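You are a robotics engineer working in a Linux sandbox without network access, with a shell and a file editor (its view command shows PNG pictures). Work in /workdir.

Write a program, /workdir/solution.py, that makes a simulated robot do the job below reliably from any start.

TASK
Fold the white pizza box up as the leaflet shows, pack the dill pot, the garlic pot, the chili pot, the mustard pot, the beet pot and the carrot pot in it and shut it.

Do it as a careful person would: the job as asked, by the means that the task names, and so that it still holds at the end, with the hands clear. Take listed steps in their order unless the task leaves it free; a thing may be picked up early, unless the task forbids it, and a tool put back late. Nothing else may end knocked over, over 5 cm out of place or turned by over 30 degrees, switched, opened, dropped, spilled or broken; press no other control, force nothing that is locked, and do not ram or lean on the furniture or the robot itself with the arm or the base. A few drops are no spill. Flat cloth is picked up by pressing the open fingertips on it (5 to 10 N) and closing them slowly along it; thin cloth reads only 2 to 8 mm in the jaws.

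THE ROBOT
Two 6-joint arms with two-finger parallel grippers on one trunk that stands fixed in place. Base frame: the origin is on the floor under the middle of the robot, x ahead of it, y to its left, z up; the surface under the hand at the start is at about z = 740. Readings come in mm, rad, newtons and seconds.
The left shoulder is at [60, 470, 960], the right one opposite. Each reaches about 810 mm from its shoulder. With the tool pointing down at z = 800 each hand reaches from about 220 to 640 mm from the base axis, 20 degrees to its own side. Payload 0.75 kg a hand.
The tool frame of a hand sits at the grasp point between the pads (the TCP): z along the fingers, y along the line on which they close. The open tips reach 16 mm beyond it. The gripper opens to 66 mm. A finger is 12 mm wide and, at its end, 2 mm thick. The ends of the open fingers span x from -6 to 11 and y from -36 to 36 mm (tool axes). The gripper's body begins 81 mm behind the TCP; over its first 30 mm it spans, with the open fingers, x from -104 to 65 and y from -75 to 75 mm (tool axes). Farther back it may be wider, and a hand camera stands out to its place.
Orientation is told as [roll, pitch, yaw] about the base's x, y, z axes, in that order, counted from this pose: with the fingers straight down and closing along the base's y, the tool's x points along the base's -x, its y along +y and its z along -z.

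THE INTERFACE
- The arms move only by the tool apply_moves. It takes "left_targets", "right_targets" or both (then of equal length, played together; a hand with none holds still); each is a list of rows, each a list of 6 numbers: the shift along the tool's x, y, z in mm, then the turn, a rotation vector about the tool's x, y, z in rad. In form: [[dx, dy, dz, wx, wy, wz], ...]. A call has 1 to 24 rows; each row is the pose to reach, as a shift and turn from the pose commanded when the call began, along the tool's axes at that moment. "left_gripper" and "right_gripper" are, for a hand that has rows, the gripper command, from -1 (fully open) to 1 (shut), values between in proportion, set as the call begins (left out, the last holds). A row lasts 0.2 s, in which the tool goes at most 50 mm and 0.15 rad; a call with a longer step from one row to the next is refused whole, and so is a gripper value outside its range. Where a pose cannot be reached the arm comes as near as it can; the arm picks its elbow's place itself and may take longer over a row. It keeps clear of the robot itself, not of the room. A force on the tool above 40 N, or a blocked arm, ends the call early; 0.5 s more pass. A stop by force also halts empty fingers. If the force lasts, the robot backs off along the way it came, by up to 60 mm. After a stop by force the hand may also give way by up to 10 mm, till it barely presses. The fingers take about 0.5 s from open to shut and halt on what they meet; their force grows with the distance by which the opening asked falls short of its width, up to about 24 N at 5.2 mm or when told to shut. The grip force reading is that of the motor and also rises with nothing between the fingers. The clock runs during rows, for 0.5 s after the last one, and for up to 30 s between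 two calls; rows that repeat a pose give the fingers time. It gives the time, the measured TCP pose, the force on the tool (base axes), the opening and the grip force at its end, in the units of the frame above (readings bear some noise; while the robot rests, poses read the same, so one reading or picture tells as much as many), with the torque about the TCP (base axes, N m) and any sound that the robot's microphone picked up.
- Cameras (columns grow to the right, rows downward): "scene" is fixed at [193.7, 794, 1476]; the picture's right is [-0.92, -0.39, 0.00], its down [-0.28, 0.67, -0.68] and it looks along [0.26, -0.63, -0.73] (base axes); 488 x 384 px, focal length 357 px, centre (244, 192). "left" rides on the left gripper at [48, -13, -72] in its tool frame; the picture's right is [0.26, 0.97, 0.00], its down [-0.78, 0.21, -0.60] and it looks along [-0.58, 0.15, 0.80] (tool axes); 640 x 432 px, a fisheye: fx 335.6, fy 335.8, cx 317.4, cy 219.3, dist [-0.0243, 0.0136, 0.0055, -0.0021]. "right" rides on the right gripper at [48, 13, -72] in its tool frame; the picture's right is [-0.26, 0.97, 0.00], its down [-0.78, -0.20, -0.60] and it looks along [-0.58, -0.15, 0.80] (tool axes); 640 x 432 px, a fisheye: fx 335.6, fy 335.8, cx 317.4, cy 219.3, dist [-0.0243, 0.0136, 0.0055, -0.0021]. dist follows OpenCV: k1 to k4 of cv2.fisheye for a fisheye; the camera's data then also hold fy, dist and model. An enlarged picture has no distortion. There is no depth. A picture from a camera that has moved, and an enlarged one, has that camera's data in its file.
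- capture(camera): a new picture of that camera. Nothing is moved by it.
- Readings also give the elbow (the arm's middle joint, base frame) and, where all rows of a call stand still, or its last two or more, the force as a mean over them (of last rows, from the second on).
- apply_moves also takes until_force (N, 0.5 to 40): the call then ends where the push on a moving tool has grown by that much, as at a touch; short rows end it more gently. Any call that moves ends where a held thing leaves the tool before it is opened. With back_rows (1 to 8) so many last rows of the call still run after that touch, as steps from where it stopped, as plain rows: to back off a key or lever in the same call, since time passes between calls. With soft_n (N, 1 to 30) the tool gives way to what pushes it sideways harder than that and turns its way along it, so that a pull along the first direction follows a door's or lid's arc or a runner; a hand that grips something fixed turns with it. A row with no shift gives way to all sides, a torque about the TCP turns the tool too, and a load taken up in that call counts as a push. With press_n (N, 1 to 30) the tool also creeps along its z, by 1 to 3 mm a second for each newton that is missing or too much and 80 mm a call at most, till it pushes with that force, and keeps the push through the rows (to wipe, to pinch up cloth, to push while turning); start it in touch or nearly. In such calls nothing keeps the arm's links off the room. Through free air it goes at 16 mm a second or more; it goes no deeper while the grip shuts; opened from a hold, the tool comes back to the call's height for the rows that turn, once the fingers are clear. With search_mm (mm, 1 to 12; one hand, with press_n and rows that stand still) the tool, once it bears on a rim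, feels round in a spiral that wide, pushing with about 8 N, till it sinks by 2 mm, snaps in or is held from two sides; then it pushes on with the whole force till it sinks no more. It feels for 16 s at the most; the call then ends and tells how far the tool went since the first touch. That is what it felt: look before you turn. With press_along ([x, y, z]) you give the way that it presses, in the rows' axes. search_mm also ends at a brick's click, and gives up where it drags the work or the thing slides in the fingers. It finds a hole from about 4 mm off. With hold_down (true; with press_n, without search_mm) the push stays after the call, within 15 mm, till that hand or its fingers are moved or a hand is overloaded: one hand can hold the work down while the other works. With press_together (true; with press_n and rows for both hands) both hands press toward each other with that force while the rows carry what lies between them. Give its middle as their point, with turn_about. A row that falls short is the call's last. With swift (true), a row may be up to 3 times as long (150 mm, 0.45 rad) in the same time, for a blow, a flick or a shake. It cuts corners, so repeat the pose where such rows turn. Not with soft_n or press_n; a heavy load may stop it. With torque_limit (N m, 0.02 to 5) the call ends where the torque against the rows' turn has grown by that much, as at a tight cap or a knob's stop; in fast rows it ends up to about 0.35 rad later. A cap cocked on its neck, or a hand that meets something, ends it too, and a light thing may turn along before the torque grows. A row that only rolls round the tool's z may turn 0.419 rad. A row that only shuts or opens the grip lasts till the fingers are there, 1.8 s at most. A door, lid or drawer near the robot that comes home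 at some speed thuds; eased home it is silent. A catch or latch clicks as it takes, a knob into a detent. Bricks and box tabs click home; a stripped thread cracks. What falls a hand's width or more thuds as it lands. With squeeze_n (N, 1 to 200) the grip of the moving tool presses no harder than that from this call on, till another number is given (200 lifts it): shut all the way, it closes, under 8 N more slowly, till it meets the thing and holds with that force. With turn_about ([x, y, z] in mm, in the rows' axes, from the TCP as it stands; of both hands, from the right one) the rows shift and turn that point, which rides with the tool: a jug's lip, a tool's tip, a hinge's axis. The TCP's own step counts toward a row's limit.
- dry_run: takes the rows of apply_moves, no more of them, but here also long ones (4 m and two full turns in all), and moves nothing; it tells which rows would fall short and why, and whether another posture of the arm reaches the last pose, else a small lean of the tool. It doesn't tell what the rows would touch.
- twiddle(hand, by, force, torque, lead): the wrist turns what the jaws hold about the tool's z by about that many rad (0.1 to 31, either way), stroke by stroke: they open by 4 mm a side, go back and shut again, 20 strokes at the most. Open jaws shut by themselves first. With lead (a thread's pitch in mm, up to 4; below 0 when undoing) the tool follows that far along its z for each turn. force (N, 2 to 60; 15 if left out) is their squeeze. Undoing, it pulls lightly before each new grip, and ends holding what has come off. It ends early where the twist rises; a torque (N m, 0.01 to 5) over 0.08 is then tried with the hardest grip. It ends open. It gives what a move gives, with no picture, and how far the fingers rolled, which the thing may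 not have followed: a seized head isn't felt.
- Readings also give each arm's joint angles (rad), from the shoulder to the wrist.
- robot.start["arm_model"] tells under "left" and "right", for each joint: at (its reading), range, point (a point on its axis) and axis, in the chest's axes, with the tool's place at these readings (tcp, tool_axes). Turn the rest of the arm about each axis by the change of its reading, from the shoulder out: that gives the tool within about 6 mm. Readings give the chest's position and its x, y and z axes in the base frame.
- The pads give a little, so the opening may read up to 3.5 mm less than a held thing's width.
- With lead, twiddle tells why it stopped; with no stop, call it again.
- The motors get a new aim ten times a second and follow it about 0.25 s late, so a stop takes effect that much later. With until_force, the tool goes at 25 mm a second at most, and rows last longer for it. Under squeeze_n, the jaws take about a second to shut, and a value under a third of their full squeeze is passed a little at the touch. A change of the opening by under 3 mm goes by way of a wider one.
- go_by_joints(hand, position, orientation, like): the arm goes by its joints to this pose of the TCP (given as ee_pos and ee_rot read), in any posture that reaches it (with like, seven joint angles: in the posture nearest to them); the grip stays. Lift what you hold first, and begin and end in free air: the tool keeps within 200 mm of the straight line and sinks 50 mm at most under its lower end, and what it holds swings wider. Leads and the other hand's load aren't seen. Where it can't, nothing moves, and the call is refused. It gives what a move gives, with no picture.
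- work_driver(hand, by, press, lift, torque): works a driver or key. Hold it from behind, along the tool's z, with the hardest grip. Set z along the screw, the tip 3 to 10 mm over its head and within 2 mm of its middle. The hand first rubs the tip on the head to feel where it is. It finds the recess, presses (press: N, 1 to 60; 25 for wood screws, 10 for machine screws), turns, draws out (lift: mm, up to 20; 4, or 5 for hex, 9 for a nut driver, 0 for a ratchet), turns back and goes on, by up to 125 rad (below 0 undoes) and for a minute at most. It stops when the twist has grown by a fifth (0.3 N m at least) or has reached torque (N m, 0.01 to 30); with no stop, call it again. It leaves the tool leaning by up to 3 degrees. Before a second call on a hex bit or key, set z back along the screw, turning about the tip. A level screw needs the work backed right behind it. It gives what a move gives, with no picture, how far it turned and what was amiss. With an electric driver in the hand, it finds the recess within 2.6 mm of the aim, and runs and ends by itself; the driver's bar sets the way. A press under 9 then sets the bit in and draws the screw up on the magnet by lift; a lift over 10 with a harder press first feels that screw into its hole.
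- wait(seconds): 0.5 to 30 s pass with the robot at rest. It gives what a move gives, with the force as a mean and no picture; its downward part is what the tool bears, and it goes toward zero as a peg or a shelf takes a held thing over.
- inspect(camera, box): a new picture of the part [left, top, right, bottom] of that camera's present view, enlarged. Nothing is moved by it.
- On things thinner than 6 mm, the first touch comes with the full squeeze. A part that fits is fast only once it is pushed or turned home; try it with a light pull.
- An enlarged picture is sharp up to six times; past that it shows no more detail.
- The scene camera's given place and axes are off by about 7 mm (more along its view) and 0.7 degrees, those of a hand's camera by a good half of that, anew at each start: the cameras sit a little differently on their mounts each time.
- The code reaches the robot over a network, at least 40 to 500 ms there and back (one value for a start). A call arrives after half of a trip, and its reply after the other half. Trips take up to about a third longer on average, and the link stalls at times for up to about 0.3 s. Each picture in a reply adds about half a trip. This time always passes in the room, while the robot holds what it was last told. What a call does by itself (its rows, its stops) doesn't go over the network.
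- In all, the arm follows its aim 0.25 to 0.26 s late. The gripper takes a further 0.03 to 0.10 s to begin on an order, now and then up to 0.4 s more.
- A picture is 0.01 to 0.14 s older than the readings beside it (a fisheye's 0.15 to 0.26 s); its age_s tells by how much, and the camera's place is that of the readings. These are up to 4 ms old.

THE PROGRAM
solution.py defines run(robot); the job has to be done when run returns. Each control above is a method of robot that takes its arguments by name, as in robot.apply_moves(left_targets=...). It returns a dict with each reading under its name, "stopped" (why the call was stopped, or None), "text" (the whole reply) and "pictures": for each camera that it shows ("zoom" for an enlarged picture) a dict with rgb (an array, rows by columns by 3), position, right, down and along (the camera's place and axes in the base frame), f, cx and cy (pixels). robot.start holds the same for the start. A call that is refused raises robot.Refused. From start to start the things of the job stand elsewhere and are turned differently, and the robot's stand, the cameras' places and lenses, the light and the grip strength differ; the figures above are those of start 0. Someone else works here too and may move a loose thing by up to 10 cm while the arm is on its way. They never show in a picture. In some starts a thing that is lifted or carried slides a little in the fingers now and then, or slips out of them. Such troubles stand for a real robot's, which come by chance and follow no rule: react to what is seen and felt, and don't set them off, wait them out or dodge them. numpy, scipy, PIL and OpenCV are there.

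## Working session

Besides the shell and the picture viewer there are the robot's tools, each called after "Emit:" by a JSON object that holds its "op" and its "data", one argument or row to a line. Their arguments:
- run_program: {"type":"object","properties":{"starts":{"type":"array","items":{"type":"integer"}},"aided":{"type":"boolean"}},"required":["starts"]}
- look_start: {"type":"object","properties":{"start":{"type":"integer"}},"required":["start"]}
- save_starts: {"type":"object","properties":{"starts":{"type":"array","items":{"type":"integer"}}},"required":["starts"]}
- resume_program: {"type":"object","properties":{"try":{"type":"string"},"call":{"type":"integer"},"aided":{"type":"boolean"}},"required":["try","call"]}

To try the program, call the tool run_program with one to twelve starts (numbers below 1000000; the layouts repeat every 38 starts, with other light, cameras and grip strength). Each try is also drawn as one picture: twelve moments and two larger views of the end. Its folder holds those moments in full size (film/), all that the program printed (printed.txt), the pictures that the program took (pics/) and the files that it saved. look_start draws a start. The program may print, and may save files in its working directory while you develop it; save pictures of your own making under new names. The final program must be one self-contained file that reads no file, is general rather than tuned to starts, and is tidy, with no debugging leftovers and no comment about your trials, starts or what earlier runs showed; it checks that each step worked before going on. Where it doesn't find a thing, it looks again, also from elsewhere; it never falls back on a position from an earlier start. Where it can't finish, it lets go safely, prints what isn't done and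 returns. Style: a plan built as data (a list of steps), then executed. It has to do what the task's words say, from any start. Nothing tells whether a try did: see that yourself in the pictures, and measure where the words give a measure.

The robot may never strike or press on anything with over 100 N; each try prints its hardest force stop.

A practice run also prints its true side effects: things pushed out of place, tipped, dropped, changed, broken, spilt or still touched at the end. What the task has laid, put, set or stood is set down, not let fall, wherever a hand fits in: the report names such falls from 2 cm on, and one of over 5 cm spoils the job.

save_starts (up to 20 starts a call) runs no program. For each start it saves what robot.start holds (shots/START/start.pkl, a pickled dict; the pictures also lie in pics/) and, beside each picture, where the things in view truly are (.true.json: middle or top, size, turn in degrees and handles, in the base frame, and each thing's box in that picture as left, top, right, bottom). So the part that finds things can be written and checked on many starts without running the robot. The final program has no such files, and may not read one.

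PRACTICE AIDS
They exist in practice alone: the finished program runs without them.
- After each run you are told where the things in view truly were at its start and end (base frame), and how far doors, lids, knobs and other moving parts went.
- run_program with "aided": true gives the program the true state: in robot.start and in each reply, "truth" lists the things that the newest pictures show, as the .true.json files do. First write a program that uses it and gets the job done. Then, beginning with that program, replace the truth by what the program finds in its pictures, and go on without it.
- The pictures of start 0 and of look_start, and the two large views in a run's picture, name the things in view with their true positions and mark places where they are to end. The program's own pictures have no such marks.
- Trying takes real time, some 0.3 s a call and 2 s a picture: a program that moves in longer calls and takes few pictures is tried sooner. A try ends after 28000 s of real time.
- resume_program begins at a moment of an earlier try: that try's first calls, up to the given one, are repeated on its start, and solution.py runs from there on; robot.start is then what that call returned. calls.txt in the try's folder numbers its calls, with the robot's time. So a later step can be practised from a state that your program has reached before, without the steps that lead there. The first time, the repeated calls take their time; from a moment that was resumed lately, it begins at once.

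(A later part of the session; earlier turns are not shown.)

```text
truly, parts that move: white pizza box left front ear turns from 90 (shut) to 0 (open) degrees: -0 at the start, -14.3 to 131.2 on the way, 89.6 at the end; white pizza box front wall turns from 90 (shut) to 0 (open) degrees: -0 at the start, -0.3 to 90.6 on the way, 89.4 at the end; white pizza box left side turns from 90 (shut) to 0 (open) degrees: 0 at the start, 0 to 141.4 on the way, 89.6 at the end; white pizza box wall top turns from 90 (shut) to 0 (open) degrees: -0 at the start, -0.5 to 90.1 on the way, 88.5 at the end; white pizza box inner wall turns from 90 (shut) to 0 (open) degrees: 0 at the start, -0.4 to 142.8 on the way, 90.7 at the end; white pizza box back wall turns from 90 (shut) to 0 (open) degrees: -0 at the start, -0.5 to 87.5 on the way, 87.5 at the end; white pizza box left back ear turns from 90 (shut) to 0 (open) degrees: 0 at the start, -14.3 to 148.5 on the way, 89.4 at the end; white pizza box right side turns from 90 (shut) to 0 (open) degrees: 0 at the start, 0 to 139.2 on the way, 89.6 at the end
The box is folded, packed and shut.

start 101: the program ran to its end; ended at 3050 s after 1771 calls; force stops 1, the hardest at 40 N; side effects: none; picture: runs/065_start101/film.png
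truly, at the start (base frame, mm): white pizza box middle [362.0, 46.0, 741.0], turned -24.0 degrees; dill pot middle [388.0, -203.0, 752.0], turned -107.0 degrees; white pizza box inside top [363.0, 48.0, 743.0], turned -24.0 degrees; garlic pot middle [332.0, -278.0, 752.0], turned -42.0 degrees; chili pot middle [585.0, -197.0, 752.0], turned -146.0 degrees; mustard pot middle [484.0, -193.0, 752.0], turned -141.0 degrees; beet pot middle [289.0, -204.0, 752.0], turned -90.0 degrees; carrot pot middle [693.0, -167.0, 752.0], turned 27.0 degrees; wiper cage middle [340.0, -390.0, 768.0], turned -70.0 degrees; white pizza box right front ear middle [415.0, -106.0, 741.0], turned to -0.0 degrees (shut 90.0, open 0.0); white pizza box front wall middle [315.0, -60.0, 741.0], turned to -0.0 degrees (shut 90.0, open 0.0); white pizza box left side middle [261.0, 92.0, 741.0], turned to 0.0 degrees (shut 90.0, open 0.0); white pizza box inner wall middle [292.0, -109.0, 741.0], turned to 0.0 degrees (shut 90.0, open 0.0); white pizza box right side middle [463.0, 1.0, 741.0], turned to 0.0 degrees (shut 90.0, open 0.0); spouted bowl middle [499.0, -460.0, 773.0], turned -90.0 degrees; white pizza box back wall middle [410.0, 152.0, 741.0], turned to -0.0 degrees (shut 90.0, open 0.0)
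truly, at the end (base frame, mm): white pizza box middle [413.0, 203.0, 741.0], turned -5.0 degrees; white pizza box inside top [413.0, 205.0, 743.0], turned -5.0 degrees; wiper cage middle [340.0, -390.0, 768.0], turned -70.0 degrees; white pizza box lid middle [413.0, 210.0, 786.0], turned to 94.7 degrees (shut 90.0, open 0.0); white pizza box back wall middle [421.0, 295.0, 766.0], turned to 87.5 degrees (shut 90.0, open 0.0); white pizza box left lid wing middle [332.0, 215.0, 767.0], turned to 91.9 degrees (shut 90.0, open 0.0); white pizza box left side middle [326.0, 211.0, 766.0], turned to 89.6 degrees (shut 90.0, open 0.0); white pizza box wall top middle [404.0, 115.0, 789.0], turned to 91.1 degrees (shut 90.0, open 0.0); cone sieve middle [330.0, -515.0, 769.0], turned -90.0 degrees; white pizza box right side middle [499.0, 195.0, 766.0], turned to 89.6 degrees (shut 90.0, open 0.0); white pizza box inner wall middle [405.0, 119.0, 766.0], turned to 88.1 degrees (shut 90.0, open 0.0); white pizza box front wall middle [404.0, 112.0, 766.0], turned to 89.4 degrees (shut 90.0, open 0.0); spouted bowl middle [499.0, -460.0, 773.0], turned -90.0 degrees; flat lid middle [394.0, 593.0, 764.0], turned -87.0 degrees; screw band middle [481.0, 575.0, 747.0], turned -88.0 degrees; orange seal ring middle [300.0, -613.0, 744.0], turned -90.0 degrees
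truly, parts that move: white pizza box right front ear turns from 90 (shut) to 0 (open) degrees: -0 at the start, -10.7 to 136.3 on the way, 89.6 at the end; white pizza box front wall turns from 90 (shut) to 0 (open) degrees: -0 at the start, -0.3 to 94.7 on the way, 89.4 at the end; white pizza box left side turns from 90 (shut) to 0 (open) degrees: 0 at the start, 0 to 144.6 on the way, 89.6 at the end; white pizza box inner wall turns from 90 (shut) to 0 (open) degrees: 0 at the start, -0.2 to 141.6 on the way, 88.1 at the end; white pizza box right side turns from 90 (shut) to 0 (open) degrees: 0 at the start, 0 to 139.7 on the way, 89.6 at the end; white pizza box back wall turns from 90 (shut) to 0 (open) degrees: -0 at the start, -0.9 to 87.5 on the way, 87.5 at the end; white pizza box left back ear turns from 90 (shut) to 0 (open) degrees: 0 at the start, -23.8 to 149.8 on the way, 89.4 at the end; white pizza box left front ear turns from 90 (shut) to 0 (open) degrees: -0 at the start, -23.9 to 135.7 on the way, 89.6 at the end
The box is folded, packed and shut.

start 102: the program ran to its end; ended at 2845 s after 1672 calls; force stops 1, the hardest at 40 N; side effects: none; picture: runs/065_start102/film.png
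truly, at the start (base frame, mm): white pizza box middle [407.0, 150.0, 741.0], turned 10.0 degrees; dill pot middle [525.0, -227.0, 752.0], turned -114.0 degrees; white pizza box inside top [406.0, 152.0, 743.0], turned 10.0 degrees; garlic pot middle [634.0, -77.0, 752.0], turned 101.0 degrees; chili pot middle [314.0, -107.0, 752.0], turned 86.0 degrees; mustard pot middle [328.0, -42.0, 752.0], turned 163.0 degrees; beet pot middle [443.0, -162.0, 752.0], turned 65.0 degrees; carrot pot middle [531.0, -130.0, 752.0], turned -83.0 degrees; wiper cage middle [390.0, -340.0, 768.0], turned -70.0 degrees; white pizza box left side middle [298.0, 130.0, 741.0], turned to 0.0 degrees (shut 90.0, open 0.0); white pizza box left front ear middle [319.0, 15.0, 741.0], turned to -0.0 degrees (shut 90.0, open 0.0); white pizza box front wall middle [428.0, 36.0, 741.0], turned to -0.0 degrees (shut 90.0, open 0.0); white pizza box wall top middle [433.0, 9.0, 741.0], turned to -0.0 degrees (shut 90.0, open 0.0); white pizza box inner wall middle [437.0, -17.0, 741.0], turned to 0.0 degrees (shut 90.0, open 0.0); white pizza box left back ear middle [277.0, 244.0, 741.0], turned to 0.0 degrees (shut 90.0, open 0.0); white pizza box back wall middle [386.0, 264.0, 741.0], turned to -0.0 degrees (shut 90.0, open 0.0)
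truly, at the end (base frame, mm): white pizza box inside top [415.0, 197.0, 743.0], turned -7.0 degrees; wiper cage middle [390.0, -340.0, 768.0], turned -70.0 degrees; white pizza box lid middle [416.0, 203.0, 786.0], turned to 94.7 degrees (shut 90.0, open 0.0); white pizza box back wall middle [426.0, 288.0, 766.0], turned to 87.5 degrees (shut 90.0, open 0.0); white pizza box left lid wing middle [335.0, 210.0, 767.0], turned to 92.4 degrees (shut 90.0, open 0.0); white pizza box left side middle [329.0, 206.0, 766.0], turned to 89.6 degrees (shut 90.0, open 0.0); cone sieve middle [380.0, -465.0, 769.0], turned -90.0 degrees; white pizza box wall top middle [404.0, 108.0, 790.0], turned to 88.2 degrees (shut 90.0, open 0.0); white pizza box right side middle [501.0, 185.0, 766.0], turned to 89.6 degrees (shut 90.0, open 0.0); white pizza box inner wall middle [405.0, 112.0, 766.0], turned to 91.0 degrees (shut 90.0, open 0.0); white pizza box front wall middle [404.0, 104.0, 766.0], turned to 89.4 degrees (shut 90.0, open 0.0); spouted bowl middle [549.0, -410.0, 773.0], turned -90.0 degrees; orange seal ring middle [350.0, -563.0, 744.0], turned -90.0 degrees; flat lid middle [359.0, 632.0, 764.0], turned -89.0 degrees; flat lid middle [442.0, 632.0, 764.0], turned -90.0 degrees; pizza box leaflet middle [733.0, 238.0, 873.0], turned -84.0 degrees
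truly, parts that move: white pizza box left side turns from 90 (shut) to 0 (open) degrees: 0 at the start, 0 to 139.8 on the way, 89.6 at the end; white pizza box left front ear turns from 90 (shut) to 0 (open) degrees: -0 at the start, -11 to 136.9 on the way, 90.3 at the end; white pizza box front wall turns from 90 (shut) to 0 (open) degrees: -0 at the start, -0.3 to 90.6 on the way, 89.4 at the end; white pizza box wall top turns from 90 (shut) to 0 (open) degrees: -0 at the start, -0.5 to 90.9 on the way, 88.2 at the end; white pizza box inner wall turns from 90 (shut) to 0 (open) degrees: 0 at the start, -0.4 to 143.7 on the way, 91 at the end; white pizza box left back ear turns from 90 (shut) to 0 (open) degrees: 0 at the start, -11 to 149.7 on the way, 89.4 at the end; white pizza box back wall turns from 90 (shut) to 0 (open) degrees: -0 at the start, -0.8 to 87.5 on the way, 87.5 at the end; white pizza box lid turns from 90 (shut) to 0 (open) degrees: 0 at the start, -1.5 to 94.7 on the way, 94.7 at the end
The box is folded, packed and shut.

start 103: the program ran to its end; ended at 3290 s after 1691 calls; force stops 3, the hardest at 40 N; side effects: none; picture: runs/065_start103/film.png
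truly, at the start (base frame, mm): white pizza box middle [421.0, 113.0, 741.0], turned 22.0 degrees; dill pot middle [468.0, -133.0, 752.0], turned -7.0 degrees; white pizza box inside top [420.0, 115.0, 743.0], turned 22.0 degrees; garlic pot middle [294.0, -76.0, 752.0], turned -128.0 degrees; chili pot middle [597.0, -130.0, 752.0], turned 84.0 degrees; mustard pot middle [306.0, -213.0, 752.0], turned 140.0 degrees; beet pot middle [495.0, -202.0, 752.0], turned 26.0 degrees; carrot pot middle [382.0, -151.0, 752.0], turned 85.0 degrees; white pizza box left side middle [318.0, 73.0, 741.0], turned to 0.0 degrees (shut 90.0, open 0.0); white pizza box left back ear middle [275.0, 180.0, 741.0], turned to 0.0 degrees (shut 90.0, open 0.0); white pizza box left front ear middle [361.0, -36.0, 741.0], turned to -0.0 degrees (shut 90.0, open 0.0); white pizza box back wall middle [378.0, 221.0, 741.0], turned to -0.0 degrees (shut 90.0, open 0.0); wiper cage middle [340.0, -390.0, 768.0], turned -70.0 degrees; white pizza box inner wall middle [483.0, -45.0, 741.0], turned to 0.0 degrees (shut 90.0, open 0.0); white pizza box wall top middle [473.0, -20.0, 741.0], turned to -0.0 degrees (shut 90.0, open 0.0); white pizza box left lid wing middle [243.0, 290.0, 741.0], turned to 0.0 degrees (shut 90.0, open 0.0)
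truly, at the end (base frame, mm): white pizza box middle [403.0, 201.0, 741.0], turned -6.0 degrees; white pizza box inside top [403.0, 202.0, 743.0], turned -6.0 degrees; white pizza box left back ear middle [353.0, 295.0, 766.0], turned to 89.4 degrees (shut 90.0, open 0.0); wiper cage middle [340.0, -390.0, 768.0], turned -70.0 degrees; white pizza box lid middle [404.0, 208.0, 786.0], turned to 94.7 degrees (shut 90.0, open 0.0); white pizza box back wall middle [413.0, 293.0, 766.0], turned to 87.5 degrees (shut 90.0, open 0.0); white pizza box left lid wing middle [322.0, 214.0, 767.0], turned to 91.6 degrees (shut 90.0, open 0.0); white pizza box left side middle [317.0, 210.0, 766.0], turned to 89.6 degrees (shut 90.0, open 0.0); white pizza box wall top middle [393.0, 113.0, 790.0], turned to 90.2 degrees (shut 90.0, open 0.0); cone sieve middle [330.0, -515.0, 769.0], turned -90.0 degrees; white pizza box right side middle [489.0, 192.0, 766.0], turned to 89.6 degrees (shut 90.0, open 0.0); white pizza box inner wall middle [394.0, 117.0, 766.0], turned to 89.0 degrees (shut 90.0, open 0.0); white pizza box front wall middle [393.0, 109.0, 766.0], turned to 89.4 degrees (shut 90.0, open 0.0); spouted bowl middle [499.0, -460.0, 773.0], turned -90.0 degrees; flat lid middle [311.0, 586.0, 764.0], turned -86.0 degrees; flat lid middle [393.0, 590.0, 764.0], turned -87.0 degrees
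truly, parts that move: white pizza box left side turns from 90 (shut) to 0 (open) degrees: 0 at the start, 0 to 142.2 on the way, 89.6 at the end; white pizza box left back ear turns from 90 (shut) to 0 (open) degrees: 0 at the start, -17.1 to 149.2 on the way, 89.4 at the end; white pizza box left front ear turns from 90 (shut) to 0 (open) degrees: -0 at the start, -17.1 to 129.5 on the way, 89.9 at the end; white pizza box back wall turns from 90 (shut) to 0 (open) degrees: -0 at the start, -0.7 to 87.5 on the way, 87.5 at the end; white pizza box inner wall turns from 90 (shut) to 0 (open) degrees: 0 at the start, -0.2 to 141.4 on the way, 89 at the end; white pizza box wall top turns from 90 (shut) to 0 (open) degrees: -0 at the start, -0.5 to 93.2 on the way, 90.2 at the end; white pizza box left lid wing turns from 90 (shut) to 0 (open) degrees: 0 at the start, 0 to 154.2 on the way, 91.6 at the end; white pizza box right back ear turns from 90 (shut) to 0 (open) degrees: 0 at the start, -5.5 to 150.4 on the way, 89.4 at the end
Trouble (pack the six pots): the carrot pot is not in the fingers
The box is folded, packed and shut.

start 104: the program ran to its end; ended at 178 s after 92 calls; force stops 0; side effects: none; picture: runs/065_start104/film.png
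truly, at the start (base frame, mm): white pizza box middle [468.0, 277.0, 741.0], turned 24.0 degrees; dill pot middle [369.0, -119.0, 752.0], turned -13.0 degrees; white pizza box inside top [467.0, 279.0, 743.0], turned 24.0 degrees; garlic pot middle [619.0, -92.0, 752.0], turned 19.0 degrees; chili pot middle [457.0, -45.0, 752.0], turned -56.0 degrees; mustard pot middle [355.0, 33.0, 752.0], turned -144.0 degrees; beet pot middle [544.0, 28.0, 752.0], turned -120.0 degrees; carrot pot middle [469.0, 29.0, 752.0], turned -20.0 degrees; wiper cage middle [390.0, -240.0, 768.0], turned -70.0 degrees; white pizza box left side middle [366.0, 232.0, 741.0], turned to 0.0 degrees (shut 90.0, open 0.0); white pizza box left front ear middle [414.0, 125.0, 741.0], turned to -0.0 degrees (shut 90.0, open 0.0); white pizza box left back ear middle [320.0, 338.0, 741.0], turned to 0.0 degrees (shut 90.0, open 0.0); cone sieve middle [380.0, -365.0, 769.0], turned -90.0 degrees; white pizza box back wall middle [421.0, 383.0, 741.0], turned to -0.0 degrees (shut 90.0, open 0.0); white pizza box front wall middle [514.0, 171.0, 741.0], turned to -0.0 degrees (shut 90.0, open 0.0); white pizza box inner wall middle [536.0, 121.0, 741.0], turned to 0.0 degrees (shut 90.0, open 0.0)
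truly, at the end (base frame, mm): white pizza box middle [468.0, 277.0, 741.0], turned 24.0 degrees; dill pot middle [369.0, -119.0, 752.0], turned -13.0 degrees; white pizza box inside top [467.0, 279.0, 743.0], turned 24.0 degrees; garlic pot middle [619.0, -92.0, 752.0], turned 19.0 degrees; chili pot middle [457.0, -45.0, 752.0], turned -56.0 degrees; mustard pot middle [355.0, 33.0, 752.0], turned -144.0 degrees; beet pot middle [544.0, 28.0, 752.0], turned -120.0 degrees; carrot pot middle [469.0, 29.0, 752.0], turned -20.0 degrees; cone sieve middle [380.0, -365.0, 769.0], turned -90.0 degrees; wiper cage middle [390.0, -240.0, 768.0], turned -70.0 degrees; white pizza box left back ear middle [320.0, 338.0, 741.0], turned to 0.0 degrees (shut 90.0, open 0.0); white pizza box left side middle [366.0, 232.0, 741.0], turned to 0.0 degrees (shut 90.0, open 0.0); white pizza box back wall middle [421.0, 383.0, 741.0], turned to -0.0 degrees (shut 90.0, open 0.0); white pizza box left lid wing middle [283.0, 446.0, 741.0], turned to 0.0 degrees (shut 90.0, open 0.0); orange seal ring middle [350.0, -463.0, 744.0], turned -90.0 degrees; white pizza box lid middle [376.0, 484.0, 741.0], turned to 0.0 degrees (shut 90.0, open 0.0)
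truly, parts that move: white pizza box left side turns from 90 (shut) to 0 (open) degrees: 0 at the start, 0 to 0 on the way, 0 at the end; white pizza box left front ear turns from 90 (shut) to 0 (open) degrees: -0 at the start, -0 to -0 on the way, -0 at the end; white pizza box left back ear turns from 90 (shut) to 0 (open) degrees: 0 at the start, 0 to 0 on the way, 0 at the end; white pizza box back wall turns from 90 (shut) to 0 (open) degrees: -0 at the start, -0 to -0 on the way, -0 at the end; white pizza box front wall turns from 90 (shut) to 0 (open) degrees: -0 at the start, -0 to -0 on the way, -0 at the end; white pizza box inner wall turns from 90 (shut) to 0 (open) degrees: 0 at the start, 0 to 0 on the way, 0 at the end; white pizza box left lid wing turns from 90 (shut) to 0 (open) degrees: 0 at the start, 0 to 0 on the way, 0 at the end; white pizza box lid turns from 90 (shut) to 0 (open) degrees: 0 at the start, 0 to 0 on the way, 0 at the end
Trouble (calibrate the right hand): the right camera does not see the blank well enough
Trouble (calibrate the right hand): the right camera does not see the blank well enough
Trouble (calibrate the right hand): the right camera does not see the blank well enough
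Not done: calibrate the right hand; move pots out of the way; fold up one side wall; fold up the other side wall; fold in the right front ear; fold in the left front ear; fold in the right back ear; fold in the left back ear; crease the inner wall; fold up the front wall; roll the inner wall over until its tabs click; fold up the right lid wing; fold up the left lid wing; fold up the lid flap; fold up the back wall and the lid; pack the six pots; shut the lid

start 105: the program ran to its end; ended at 3141 s after 1845 calls; force stops 7, the hardest at 42 N; side effects: none; picture: runs/065_start105/film.png
truly, at the start (base frame, mm): white pizza box middle [448.0, 228.0, 741.0], turned 29.0 degrees; dill pot middle [323.0, -76.0, 752.0], turned -102.0 degrees; white pizza box inside top [447.0, 230.0, 743.0], turned 29.0 degrees; garlic pot middle [418.0, -128.0, 752.0], turned 95.0 degrees; chili pot middle [614.0, -127.0, 752.0], turned 113.0 degrees; mustard pot middle [526.0, -27.0, 752.0], turned -67.0 degrees; beet pot middle [522.0, -137.0, 752.0], turned 1.0 degrees; carrot pot middle [343.0, -157.0, 752.0], turned 77.0 degrees; wiper cage middle [340.0, -290.0, 768.0], turned -70.0 degrees; white pizza box left side middle [351.0, 175.0, 741.0], turned to 0.0 degrees (shut 90.0, open 0.0); white pizza box left front ear middle [409.0, 72.0, 741.0], turned to -0.0 degrees (shut 90.0, open 0.0); white pizza box left back ear middle [296.0, 275.0, 741.0], turned to 0.0 degrees (shut 90.0, open 0.0); white pizza box front wall middle [504.0, 127.0, 741.0], turned to -0.0 degrees (shut 90.0, open 0.0); white pizza box wall top middle [518.0, 103.0, 741.0], turned to -0.0 degrees (shut 90.0, open 0.0); white pizza box inner wall middle [531.0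, 80.0, 741.0], turned to 0.0 degrees (shut 90.0, open 0.0); white pizza box back wall middle [392.0, 330.0, 741.0], turned to -0.0 degrees (shut 90.0, open 0.0)
truly, at the end (base frame, mm): white pizza box middle [404.0, 202.0, 741.0], turned -5.0 degrees; white pizza box inside top [405.0, 204.0, 743.0], turned -5.0 degrees; wiper cage middle [340.0, -290.0, 768.0], turned -70.0 degrees; white pizza box left back ear middle [353.0, 296.0, 766.0], turned to 89.5 degrees (shut 90.0, open 0.0); white pizza box back wall middle [413.0, 295.0, 766.0], turned to 87.5 degrees (shut 90.0, open 0.0); white pizza box lid middle [405.0, 210.0, 786.0], turned to 94.6 degrees (shut 90.0, open 0.0); cone sieve middle [330.0, -415.0, 769.0], turned -90.0 degrees; white pizza box left lid wing middle [324.0, 215.0, 767.0], turned to 92.1 degrees (shut 90.0, open 0.0); white pizza box left side middle [318.0, 211.0, 766.0], turned to 89.6 degrees (shut 90.0, open 0.0); white pizza box wall top middle [396.0, 114.0, 790.0], turned to 88.4 degrees (shut 90.0, open 0.0); spouted bowl middle [499.0, -360.0, 773.0], turned -90.0 degrees; white pizza box right side middle [491.0, 194.0, 766.0], turned to 89.6 degrees (shut 90.0, open 0.0); white pizza box inner wall middle [396.0, 118.0, 766.0], turned to 90.8 degrees (shut 90.0, open 0.0); white pizza box front wall middle [396.0, 111.0, 766.0], turned to 89.4 degrees (shut 90.0, open 0.0); orange seal ring middle [300.0, -513.0, 744.0], turned -90.0 degrees; strainer stand middle [460.0, -575.0, 793.0], turned -90.0 degrees
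truly, parts that move: white pizza box left side turns from 90 (shut) to 0 (open) degrees: 0 at the start, 0 to 144.2 on the way, 89.6 at the end; white pizza box left front ear turns from 90 (shut) to 0 (open) degrees: -0 at the start, -22.6 to 134.8 on the way, 89.8 at the end; white pizza box left back ear turns from 90 (shut) to 0 (open) degrees: 0 at the start, -22.6 to 148.3 on the way, 89.5 at the end; white pizza box front wall turns from 90 (shut) to 0 (open) degrees: -0 at the start, -2.5 to 90.6 on the way, 89.4 at the end; white pizza box wall top turns from 90 (shut) to 0 (open) degrees: -0 at the start, -1.3 to 90.1 on the way, 88.4 at the end; white pizza box inner wall turns from 90 (shut) to 0 (open) degrees: 0 at the start, -0.3 to 137.7 on the way, 90.8 at the end; white pizza box back wall turns from 90 (shut) to 0 (open) degrees: -0 at the start, -0.6 to 87.5 on the way, 87.5 at the end; white pizza box left lid wing turns from 90 (shut) to 0 (open) degrees: 0 at the start, 0 to 155.4 on the way, 92.1 at the end
Trouble (pack the six pots): the carrot pot is not in the fingers
The box is folded, packed and shut.

start 106: the program ran to its end; ended at 2911 s after 1771 calls; force stops 4, the hardest at 40 N; side effects: none; picture: runs/065_start106/film.png
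truly, at the start (base frame, mm): white pizza box middle [517.0, 211.0, 741.0], turned -8.0 degrees; dill pot middle [480.0, -139.0, 752.0], turned 10.0 degrees; white pizza box inside top [517.0, 213.0, 743.0], turned -8.0 degrees; garlic pot middle [390.0, -114.0, 752.0], turned -172.0 degrees; chili pot middle [401.0, -9.0, 752.0], turned -90.0 degrees; mustard pot middle [503.0, -228.0, 752.0], turned -79.0 degrees; beet pot middle [627.0, -177.0, 752.0], turned 42.0 degrees; carrot pot middle [553.0, -79.0, 752.0], turned 49.0 degrees; white pizza box left front ear middle [392.0, 110.0, 741.0], turned to -0.0 degrees (shut 90.0, open 0.0); white pizza box left side middle [407.0, 226.0, 741.0], turned to 0.0 degrees (shut 90.0, open 0.0); white pizza box wall top middle [498.0, 69.0, 741.0], turned to -0.0 degrees (shut 90.0, open 0.0); white pizza box front wall middle [502.0, 96.0, 741.0], turned to -0.0 degrees (shut 90.0, open 0.0); white pizza box inner wall middle [494.0, 43.0, 741.0], turned to 0.0 degrees (shut 90.0, open 0.0); juice cup middle [360.0, -710.0, 767.0], turned -90.0 degrees; white pizza box left back ear middle [423.0, 340.0, 741.0], turned to 0.0 degrees (shut 90.0, open 0.0); white pizza box right front ear middle [611.0, 80.0, 741.0], turned to -0.0 degrees (shut 90.0, open 0.0)
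truly, at the end (base frame, mm): white pizza box middle [404.0, 198.0, 741.0], turned -8.0 degrees; white pizza box inside top [404.0, 199.0, 743.0], turned -8.0 degrees; white pizza box left back ear middle [357.0, 294.0, 766.0], turned to 89.4 degrees (shut 90.0, open 0.0); wiper cage middle [390.0, -290.0, 768.0], turned -70.0 degrees; white pizza box lid middle [405.0, 205.0, 786.0], turned to 94.7 degrees (shut 90.0, open 0.0); white pizza box left lid wing middle [324.0, 214.0, 767.0], turned to 91.1 degrees (shut 90.0, open 0.0); white pizza box back wall middle [417.0, 290.0, 766.0], turned to 87.5 degrees (shut 90.0, open 0.0); cone sieve middle [380.0, -415.0, 769.0], turned -90.0 degrees; white pizza box left side middle [318.0, 210.0, 766.0], turned to 89.6 degrees (shut 90.0, open 0.0); white pizza box wall top middle [392.0, 110.0, 790.0], turned to 88.9 degrees (shut 90.0, open 0.0); white pizza box right side middle [490.0, 186.0, 766.0], turned to 89.6 degrees (shut 90.0, open 0.0); white pizza box inner wall middle [393.0, 114.0, 766.0], turned to 90.2 degrees (shut 90.0, open 0.0); orange seal ring middle [350.0, -513.0, 744.0], turned -90.0 degrees; white pizza box front wall middle [392.0, 107.0, 766.0], turned to 89.4 degrees (shut 90.0, open 0.0); spouted bowl middle [549.0, -360.0, 773.0], turned -90.0 degrees; strainer stand middle [510.0, -575.0, 793.0], turned -90.0 degrees
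truly, parts that move: white pizza box left front ear turns from 90 (shut) to 0 (open) degrees: -0 at the start, -15 to 135.5 on the way, 89.6 at the end; white pizza box left side turns from 90 (shut) to 0 (open) degrees: 0 at the start, 0 to 141.7 on the way, 89.6 at the end; white pizza box wall top turns from 90 (shut) to 0 (open) degrees: -0 at the start, -0.3 to 91.9 on the way, 88.9 at the end; white pizza box front wall turns from 90 (shut) to 0 (open) degrees: -0 at the start, -1.8 to 96 on the way, 89.4 at the end; white pizza box inner wall turns from 90 (shut) to 0 (open) degrees: 0 at the start, -0.1 to 140 on the way, 90.2 at the end; white pizza box left back ear turns from 90 (shut) to 0 (open) degrees: 0 at the start, -15 to 150.7 on the way, 89.4 at the end; white pizza box right front ear turns from 90 (shut) to 0 (open) degrees: -0 at the start, -9.5 to 134.8 on the way, 89.6 at the end; white pizza box back wall turns from 90 (shut) to 0 (open) degrees: -0 at the start, -0.6 to 87.5 on the way, 87.5 at the end
The box is folded, packed and shut.

start 107: the program ran to its end; ended at 3875 s after 1893 calls; force stops 1, the hardest at 40 N; side effects: none; picture: runs/065_start107/film.png
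truly, at the start (base frame, mm): white pizza box middle [412.0, 81.0, 741.0], turned 13.0 degrees; dill pot middle [334.0, -175.0, 752.0], turned 65.0 degrees; white pizza box inside top [411.0, 82.0, 743.0], turned 13.0 degrees; garlic pot middle [310.0, -278.0, 752.0], turned -97.0 degrees; chili pot middle [466.0, -284.0, 752.0], turned -104.0 degrees; mustard pot middle [632.0, -149.0, 752.0], turned 13.0 degrees; beet pot middle [402.0, -251.0, 752.0], turned 86.0 degrees; carrot pot middle [687.0, -223.0, 752.0], turned 40.0 degrees; wiper cage middle [390.0, -440.0, 768.0], turned -70.0 degrees; white pizza box left side middle [304.0, 55.0, 741.0], turned to 0.0 degrees (shut 90.0, open 0.0); white pizza box left front ear middle [331.0, -59.0, 741.0], turned to -0.0 degrees (shut 90.0, open 0.0); white pizza box left back ear middle [278.0, 167.0, 741.0], turned to 0.0 degrees (shut 90.0, open 0.0); white pizza box front wall middle [438.0, -32.0, 741.0], turned to -0.0 degrees (shut 90.0, open 0.0); cone sieve middle [380.0, -565.0, 769.0], turned -90.0 degrees; white pizza box wall top middle [444.0, -59.0, 741.0], turned to -0.0 degrees (shut 90.0, open 0.0); white pizza box inner wall middle [450.0, -85.0, 741.0], turned to 0.0 degrees (shut 90.0, open 0.0)
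truly, at the end (base frame, mm): white pizza box middle [408.0, 171.0, 741.0], turned -5.0 degrees; white pizza box inside top [408.0, 173.0, 743.0], turned -5.0 degrees; white pizza box left back ear middle [357.0, 265.0, 766.0], turned to 89.5 degrees (shut 90.0, open 0.0); white pizza box back wall middle [417.0, 263.0, 766.0], turned to 87.5 degrees (shut 90.0, open 0.0); white pizza box lid middle [409.0, 178.0, 786.0], turned to 94.7 degrees (shut 90.0, open 0.0); wiper cage middle [390.0, -440.0, 768.0], turned -70.0 degrees; white pizza box left lid wing middle [328.0, 183.0, 767.0], turned to 91.9 degrees (shut 90.0, open 0.0); white pizza box left side middle [322.0, 179.0, 766.0], turned to 89.6 degrees (shut 90.0, open 0.0); white pizza box right side middle [494.0, 163.0, 766.0], turned to 89.6 degrees (shut 90.0, open 0.0); white pizza box wall top middle [400.0, 83.0, 790.0], turned to 87.2 degrees (shut 90.0, open 0.0); flat lid middle [361.0, 554.0, 764.0], turned -91.0 degrees; white pizza box inner wall middle [400.0, 87.0, 766.0], turned to 91.9 degrees (shut 90.0, open 0.0); flat lid middle [442.0, 552.0, 764.0], turned -91.0 degrees; cone sieve middle [380.0, -565.0, 769.0], turned -90.0 degrees; white pizza box front wall middle [400.0, 79.0, 766.0], turned to 89.4 degrees (shut 90.0, open 0.0); screw band middle [530.0, 518.0, 747.0], turned -90.0 degrees
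truly, parts that move: white pizza box left side turns from 90 (shut) to 0 (open) degrees: 0 at the start, 0 to 140.3 on the way, 89.6 at the end; white pizza box left front ear turns from 90 (shut) to 0 (open) degrees: -0 at the start, -12.1 to 137.8 on the way, 89.6 at the end; white pizza box left back ear turns from 90 (shut) to 0 (open) degrees: 0 at the start, -12.1 to 149.9 on the way, 89.5 at the end; white pizza box front wall turns from 90 (shut) to 0 (open) degrees: -0 at the start, -0.3 to 91.7 on the way, 89.4 at the end; white pizza box wall top turns from 90 (shut) to 0 (open) degrees: -0 at the start, -0.6 to 90.3 on the way, 87.2 at the end; white pizza box inner wall turns from 90 (shut) to 0 (open) degrees: 0 at the start, -0.1 to 142 on the way, 91.9 at the end; white pizza box back wall turns from 90 (shut) to 0 (open) degrees: -0 at the start, -1.3 to 87.5 on the way, 87.5 at the end; white pizza box left lid wing turns from 90 (shut) to 0 (open) degrees: 0 at the start, 0 to 155.1 on the way, 91.9 at the end
Trouble (fold up the other side wall): the finger did not come down on the card
Trouble (fold in the right front ear): the box did not follow the hand
Trouble (roll the inner wall over until its tabs click): the inner wall is not in the fingers
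Not yet done: fold up the lid flap
Trouble (pack the six pots): the beet pot is not in the fingers
The box is folded, packed and shut.

start 108: the program ran to its end; ended at 2843 s after 1681 calls; force stops 3, the hardest at 40 N; side effects: none; picture: runs/065_start108/film.png
truly, at the start (base frame, mm): white pizza box middle [431.0, 190.0, 741.0], turned 25.0 degrees; dill pot middle [335.0, -73.0, 752.0], turned 151.0 degrees; white pizza box inside top [430.0, 191.0, 743.0], turned 25.0 degrees; garlic pot middle [612.0, -216.0, 752.0], turned 96.0 degrees; chili pot middle [521.0, -248.0, 752.0], turned 130.0 degrees; mustard pot middle [333.0, -165.0, 752.0], turned 145.0 degrees; beet pot middle [410.0, -164.0, 752.0], turned 25.0 degrees; carrot pot middle [560.0, -71.0, 752.0], turned -21.0 degrees; wiper cage middle [390.0, -340.0, 768.0], turned -70.0 degrees; white pizza box left side middle [330.0, 143.0, 741.0], turned to 0.0 degrees (shut 90.0, open 0.0); cone sieve middle [380.0, -465.0, 769.0], turned -90.0 degrees; white pizza box left front ear middle [379.0, 37.0, 741.0], turned to -0.0 degrees (shut 90.0, open 0.0); spouted bowl middle [549.0, -410.0, 773.0], turned -90.0 degrees; white pizza box left back ear middle [282.0, 248.0, 741.0], turned to 0.0 degrees (shut 90.0, open 0.0); white pizza box front wall middle [479.0, 84.0, 741.0], turned to -0.0 degrees (shut 90.0, open 0.0); white pizza box wall top middle [490.0, 60.0, 741.0], turned to -0.0 degrees (shut 90.0, open 0.0)
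truly, at the end (base frame, mm): white pizza box middle [408.0, 209.0, 741.0], turned -5.0 degrees; white pizza box inside top [408.0, 211.0, 743.0], turned -5.0 degrees; white pizza box left back ear middle [356.0, 302.0, 766.0], turned to 89.5 degrees (shut 90.0, open 0.0); wiper cage middle [390.0, -340.0, 768.0], turned -70.0 degrees; white pizza box lid middle [409.0, 216.0, 786.0], turned to 94.7 degrees (shut 90.0, open 0.0); white pizza box back wall middle [416.0, 301.0, 766.0], turned to 87.5 degrees (shut 90.0, open 0.0); white pizza box left lid wing middle [328.0, 221.0, 767.0], turned to 92.3 degrees (shut 90.0, open 0.0); white pizza box left side middle [322.0, 217.0, 766.0], turned to 89.6 degrees (shut 90.0, open 0.0); cone sieve middle [380.0, -465.0, 769.0], turned -90.0 degrees; white pizza box wall top middle [400.0, 121.0, 790.0], turned to 88.7 degrees (shut 90.0, open 0.0); white pizza box right side middle [494.0, 201.0, 766.0], turned to 89.6 degrees (shut 90.0, open 0.0); white pizza box inner wall middle [401.0, 125.0, 766.0], turned to 90.4 degrees (shut 90.0, open 0.0); white pizza box front wall middle [400.0, 118.0, 766.0], turned to 89.4 degrees (shut 90.0, open 0.0); spouted bowl middle [549.0, -410.0, 773.0], turned -90.0 degrees; orange seal ring middle [350.0, -563.0, 744.0], turned -90.0 degrees; flat lid middle [359.0, 638.0, 764.0], turned -92.0 degrees
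truly, parts that move: white pizza box left side turns from 90 (shut) to 0 (open) degrees: 0 at the start, 0 to 141.6 on the way, 89.6 at the end; white pizza box left front ear turns from 90 (shut) to 0 (open) degrees: -0 at the start, -14.8 to 135.3 on the way, 89.6 at the end; white pizza box left back ear turns from 90 (shut) to 0 (open) degrees: 0 at the start, -14.8 to 147.9 on the way, 89.5 at the end; white pizza box front wall turns from 90 (shut) to 0 (open) degrees: -0 at the start, -2.7 to 90.6 on the way, 89.4 at the end; white pizza box wall top turns from 90 (shut) to 0 (open) degrees: -0 at the start, -0.3 to 91.5 on the way, 88.7 at the end; white pizza box back wall turns from 90 (shut) to 0 (open) degrees: -0 at the start, -0.4 to 87.5 on the way, 87.5 at the end; white pizza box right back ear turns from 90 (shut) to 0 (open) degrees: 0 at the start, -6.9 to 152.9 on the way, 89.6 at the end; white pizza box lid turns from 90 (shut) to 0 (open) degrees: -0 at the start, -1.5 to 94.7 on the way, 94.7 at the end
The box is folded, packed and shut.

start 109: the program ran to its end; ended at 2703 s after 1677 calls; force stops 1, the hardest at 40 N; side effects: none; picture: runs/065_start109/film.png
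truly, at the start (base frame, mm): white pizza box middle [432.0, 262.0, 741.0], turned -2.0 degrees; dill pot middle [441.0, -144.0, 752.0], turned 175.0 degrees; white pizza box inside top [432.0, 264.0, 743.0], turned -2.0 degrees; garlic pot middle [340.0, 16.0, 752.0], turned 70.0 degrees; chili pot middle [420.0, -68.0, 752.0], turned 143.0 degrees; mustard pot middle [342.0, -75.0, 752.0], turned 89.0 degrees; beet pot middle [600.0, -180.0, 752.0], turned 146.0 degrees; carrot pot middle [559.0, 17.0, 752.0], turned 8.0 degrees; white pizza box front wall middle [428.0, 146.0, 741.0], turned to -0.0 degrees (shut 90.0, open 0.0); white pizza box wall top middle [428.0, 119.0, 741.0], turned to -0.0 degrees (shut 90.0, open 0.0); white pizza box left front ear middle [318.0, 148.0, 741.0], turned to -0.0 degrees (shut 90.0, open 0.0); white pizza box inner wall middle [427.0, 92.0, 741.0], turned to 0.0 degrees (shut 90.0, open 0.0); white pizza box left side middle [321.0, 265.0, 741.0], turned to 0.0 degrees (shut 90.0, open 0.0); white pizza box right front ear middle [539.0, 142.0, 741.0], turned to -0.0 degrees (shut 90.0, open 0.0); white pizza box right side middle [542.0, 259.0, 741.0], turned to 0.0 degrees (shut 90.0, open 0.0); white pizza box back wall middle [435.0, 378.0, 741.0], turned to -0.0 degrees (shut 90.0, open 0.0)
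truly, at the end (base frame, mm): white pizza box middle [403.0, 204.0, 741.0], turned -6.0 degrees; white pizza box inside top [403.0, 206.0, 743.0], turned -6.0 degrees; wiper cage middle [340.0, -290.0, 768.0], turned -70.0 degrees; white pizza box left back ear middle [353.0, 298.0, 766.0], turned to 89.4 degrees (shut 90.0, open 0.0); cone sieve middle [330.0, -415.0, 769.0], turned -90.0 degrees; white pizza box lid middle [404.0, 211.0, 786.0], turned to 94.4 degrees (shut 90.0, open 0.0); white pizza box back wall middle [412.0, 296.0, 766.0], turned to 87.7 degrees (shut 90.0, open 0.0); white pizza box left lid wing middle [323.0, 217.0, 767.0], turned to 91.8 degrees (shut 90.0, open 0.0); white pizza box left side middle [317.0, 213.0, 766.0], turned to 89.6 degrees (shut 90.0, open 0.0); white pizza box wall top middle [395.0, 116.0, 790.0], turned to 86.2 degrees (shut 90.0, open 0.0); spouted bowl middle [499.0, -360.0, 773.0], turned -90.0 degrees; white pizza box right side middle [490.0, 196.0, 766.0], turned to 89.6 degrees (shut 90.0, open 0.0); white pizza box inner wall middle [395.0, 120.0, 766.0], turned to 92.9 degrees (shut 90.0, open 0.0); white pizza box front wall middle [394.0, 113.0, 766.0], turned to 89.4 degrees (shut 90.0, open 0.0); orange seal ring middle [300.0, -513.0, 744.0], turned -90.0 degrees; strainer stand middle [460.0, -575.0, 793.0], turned -90.0 degrees
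truly, parts that move: white pizza box front wall turns from 90 (shut) to 0 (open) degrees: -0 at the start, -0.3 to 91.3 on the way, 89.4 at the end; white pizza box wall top turns from 90 (shut) to 0 (open) degrees: -0 at the start, -1.1 to 89.1 on the way, 86.2 at the end; white pizza box left front ear turns from 90 (shut) to 0 (open) degrees: -0 at the start, -13.5 to 130.8 on the way, 89.6 at the end; white pizza box inner wall turns from 90 (shut) to 0 (open) degrees: 0 at the start, -0.1 to 146.8 on the way, 92.9 at the end; white pizza box left side turns from 90 (shut) to 0 (open) degrees: 0 at the start, 0 to 141 on the way, 89.6 at the end; white pizza box right front ear turns from 90 (shut) to 0 (open) degrees: -0 at the start, -7.7 to 136 on the way, 89.6 at the end; white pizza box right side turns from 90 (shut) to 0 (open) degrees: 0 at the start, 0 to 138.2 on the way, 89.6 at the end; white pizza box back wall turns from 90 (shut) to 0 (open) degrees: -0 at the start, -0.6 to 87.7 on the way, 87.7 at the end
Trouble (pack the six pots): the beet pot is not in the fingers
The box is folded, packed and shut.
```

```bash
cd /workdir; ls runs/065_start104 runs/065_start104/pics | head -80; head -30 runs/065_start104/calls.txt | cut -c1-200; cat src/3b_track.py | sed -n 1,150p
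```

```text
runs/065_start104:
calls.txt
film
film.png
pics
printed.txt
solution.py

runs/065_start104/pics:
000_left.json
000_left.png
000_right.json
000_right.png
000_scene.json
000_scene.png
001_scene.json
001_scene.png
004_left.json
004_left.png
008_left.json
008_left.png
012_left.json
012_left.png
017_left.json
017_left.png
021_left.json
021_left.png
028_left.json
028_left.png
033_right.json
033_right.png
037_right.json
037_right.png
041_right.json
041_right.png
045_right.json
045_right.png
049_right.json
049_right.png
058_left.json
058_left.png
064_right.json
064_right.png
068_right.json
068_right.png
072_right.json
072_right.png
075_right.json
075_right.png
079_right.json
079_right.png
089_left.json
089_left.png
095_right.json
095_right.png
099_right.json
099_right.png
102_right.json
102_right.png
106_right.json
106_right.png
109_right.json
109_right.png
1 0.1 s capture
2 4.1 s apply_moves
3 4.8 s apply_moves
4 4.9 s capture
5 8.2 s apply_moves
6 8.9 s apply_moves
7 9.0 s capture
8 13.4 s apply_moves
9 14.2 s apply_moves
10 14.2 s capture
11 19.7 s apply_moves
12 20.8 s apply_moves
13 21.6 s apply_moves
14 21.6 s capture
15 25.0 s apply_moves
16 25.7 s apply_moves
17 25.8 s capture
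18 31.6 s apply_moves
19 37.0 s apply_moves
20 39.5 s apply_moves
21 40.3 s apply_moves
22 40.4 s capture
23 45.4 s apply_moves
24 49.0 s apply_moves
25 49.8 s apply_moves
26 49.8 s capture
27 52.4 s apply_moves
28 53.2 s apply_moves
29 53.2 s capture
30 57.1 s apply_moves

# ------------------------------------------------------------------------------------------------------ seeing the box

# Points at which white card should end in a picture, and the directions across the edge, in space and in pixels.
Outline = namedtuple('Outline', 'slab point across uv step weight')


def outline(box, pic):
    frames = box.frames()
    R, p = (np.array([frames[name][i] for name in SLABS]) for i in (0, 1))
    eye = np.einsum('sj,sjk->sk', pic.p - p, R)
    slab, point, outward = RIMS[:, 0].astype(int), RIMS[:, 1:4], RIMS[:, 4:]
    sight = eye[slab] - point
    above, beside = eye[slab, 2] - CARD / 2, (sight * outward).sum(1)
    near = (above > 0) == (point[:, 2] > 0)
    weight = np.hypot(above, beside)
    across = (abs(above)[:, None] * outward - np.outer(beside * np.sign(above), UP)) / weight[:, None]
    weight /= norm(sight)
    point = np.einsum('njk,nk->nj', R[slab], point) + p[slab]
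    uv = pic.project(point)
    use = (near | (beside > 0)) & (sample(pic.dark, uv, 1) < .3)
    slab, point, across, uv, weight, near = (a[use] for a in (slab, point, across, uv, weight, near))
    across = np.einsum('njk,nk->nj', R[slab], across)

    # Cast a ray on either side of each point, to see what the picture should show there.
    margin = across * norm(point - pic.p)[:, None] / 200
    rays = (np.r_[point - margin, point + margin] - pic.p).astype('f4')
    height = PLANES[..., 3] - np.einsum('skj,sj->sk', PLANES[..., :3], eye) + 1e-6
    normals = (np.einsum('sij,skj->ski', R, PLANES[..., :3]) / height[..., None]).astype('f4')
    nearness, behind = normals @ rays.T, np.float32(2 ** 30) * (height > 0)[..., None]
    entering = nearness + behind
    enter, leave = entering.min(1), (nearness + (behind - 2 ** 30)).max(1)
    enter *= enter > np.maximum(leave, 0)
    first, hit = enter.argmax(0), enter.max(0) > 0
    plane = entering[first, :, np.arange(len(rays))].argmin(1)
    white, own = (hit * PLANES[first, plane, 4]).reshape(2, -1), (hit & (first == np.tile(slab, 2))).reshape(2, -1)
    sign = (white[0] - white[1]) * np.where(near, own.any(0), own[0] & (abs(PLANES[first, plane, 2])[:len(slab)] < .5))
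    slab, point, across, uv, weight = (a[sign != 0] for a in (slab, point, across * sign[:, None], uv, weight))
    return Outline(slab, point, across, uv, pic.project(point + across) - uv, weight)


def measure(pic, edges, reach):
    """How far each edge lies from where it is expected (mm), and how plainly it shows (0 to 1)."""
    scale = norm(edges.step)
    offset, strength = find_card_edges(pic, edges.uv, edges.step / scale[:, None], reach)
    return offset / scale, strength


def find_card_edges(pic, uv, outward, reach):
    steps = np.arange(-reach - 2, reach + 2.1, .5)
    card = sample(pic.card, uv[:, None] + outward[:, None] * steps[:, None], np.nan)
    drop = np.nan_to_num(card[:, :-4] - card[:, 4:])
    before, mid, after = drop[:, :-2], drop[:, 1:-1], drop[:, 2:]
    contrast = np.nan_to_num(mid / (card[:, :-6] + card[:, 6:] + .1))
    strength = np.clip((contrast - .1) / .25, 0, 1) * ((mid >= before) & (mid > after) & (before > 0) & (after > 0))
    at = np.arange(len(uv)), (strength / (1 + (steps[3:-3] / reach) ** 2)).argmax(1)
    curvature = np.minimum(before[at] - 2 * mid[at] + after[at], -1e-6)
    offset = steps[3:-3][at[1]] + .25 * (before[at] - after[at]) / curvature
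    return np.clip(offset, -reach, reach), strength[at]


def agreement(box, pics, tolerance=2.5):
    """How many more of the expected edges show in the pictures than by chance, and how many are expected."""
    found = expected = 0
    for pic in pics:
        edges = outline(box, pic)
        offset, strength = measure(pic, edges, 5)
        found += edges.weight @ (strength / (1 + (offset / tolerance) ** 4))
        expected += edges.weight.sum()
    return found - .35 * expected, expected


def search_pose(box, pics, reach, turn, step=4, without=()):
    """The box shifted and turned to where its outline fits best."""
    shifts = np.arange(-reach, reach + 1, step)
    shifts = np.array(list(product(shifts, shifts, [0])), 'f4')
    turns = np.arange(-turn, turn + .1, step * .6)
    score = -1e-5 * ((shifts ** 2).sum(1) + 9 * turns[:, None] ** 2)
    for pic in pics:
        edges = outline(box, pic)
        use = np.flatnonzero(~CARRIED[edges.slab][:, [HINGES.index(name) for name in without]].any(1))[::2]
        for k, angle in enumerate(turns):
            points = (edges.point[use] - box.centre) @ rot_z(angle).T + box.centre
            margin = pic.project(points + step * edges.across[use] @ rot_z(angle).T) - pic.project(points)
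            uv = pic.project(points + shifts[:, None])
            drop = sample(pic.neutral, uv - margin, np.nan) - sample(pic.neutral, uv + margin, np.nan)
            score[k] += np.nan_to_num(drop - .2) @ edges.weight[use]
    k, i = np.unravel_index(score.argmax(), score.shape)
    return Box(box.centre + shifts[i], box.yaw + turns[k], box.angle)


# Two hinges that fold together are searched as one: how much of their total falls to the first.
PAIRS = {'inner wall': ('wall top', (0, 76, 100, 124), (0, 3, 22, 44)),
         'lid': ('back wall', (0, 14, 57, 106, 150, 181), (0, 16, 42, 51, 80, 88))}


def search_hinge(box, pics, name):
    """The box with the angle at this hinge that fits best, and by how much that beats any far different angle."""
    if name in PAIRS:
        first, totals, shares = PAIRS[name]
        angles = np.r_[box.total(first, name), np.arange(-2, 184) if name == 'lid' else np.arange(-2, 125, 3)]
        shares = np.interp(angles, totals, shares)
        boxes = [box.bent((first, name), (share, a - share)) for a, share in zip(angles, shares)]
    else:
        angles = np.r_[box.angle[name], np.arange(-3, 108, 3)]
        boxes = [box.bent([name], [a]) for a in angles]
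    if name == 'front wall':  # it stands upright only with the inner wall rolled in, and else that springs out again
        loose = (35, 77) if box.total(*FRONT[1:]) > 150 else [box.angle[other] for other in FRONT[1:]]
        boxes = [box.bent(FRONT, (a, *(loose if a < 78 else (82, 98)))) for a in angles]
    boxes[0] = box
    unlikely = abs(angles - angles[0]) / 40 + np.clip(.55 * angles[0] - angles, 0, 30) / 3  # a crease stays bent
    score = np.array([agreement(other, pics)[0] for other in boxes]) - unlikely
    best = score.argmax()
    return boxes[best], score[best] - score[abs(angles - angles[best]) > 25].max()


def leeway(box, moved):
    """How far the box may be from what is known of it: its shift (x, y, z), its turn and each hinge's angle."""
    frames = box.frames()
    slack = {name: 20 if name in moved and name != 'wall top' else .3 if frames[name][0][2, 2] > .99 else 3.5
             for name in HINGES}
    if box.angle['front wall'] > 78:
        slack['inner wall'] = 3.5
    if box.total(*COVER) > 168:
        slack['back wall'] = .8
    return vec(50, 50, 1.5, 20, *slack.values())


def sensitivity(box, edges, pivot):
    """How each edge moves with each of these, when the box turns about `pivot`."""
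    frames = [(*frame, PANELS[name]) for name, frame in box.frames().items()][1:]
    axes = np.array([UP] + [R @ level(panel.facing - 90) for R, _, panel in frames])
    pivots = np.array([pivot] + [R @ vec(*panel.hinge, CARD / 2) + p for R, p, panel in frames])
    turning = np.radians(np.cross(edges.point[:, None] - pivots, edges.across[:, None]) * axes).sum(2)
    turning[:, 1:] *= CARRIED[edges.slab]
    return np.c_[edges.across, turning]


def doubt_left(box, pics, moved, pivot):
    """How uncertain the place of `pivot` and the hinges that moved would be after pictures from these poses."""
    known = np.diag(leeway(box, moved) ** -2)
    for pic in pics:
        edges = outline(box, pic)
        J = sensitivity(box, edges, pivot)
        known += J.T * edges.weight * np.minimum(norm(edges.step), 1.4) ** 2 / 3 @ J
    doubt = np.sqrt(np.diag(np.linalg.inv(known)))
    return doubt[:2].max() + 2 * doubt[3] + sum(doubt[4 + HINGES.index(name)] for name in moved) / 6


def refine(box, prior, pics, moved, pivot, reaches=(9, 6, 4, 3)):
```

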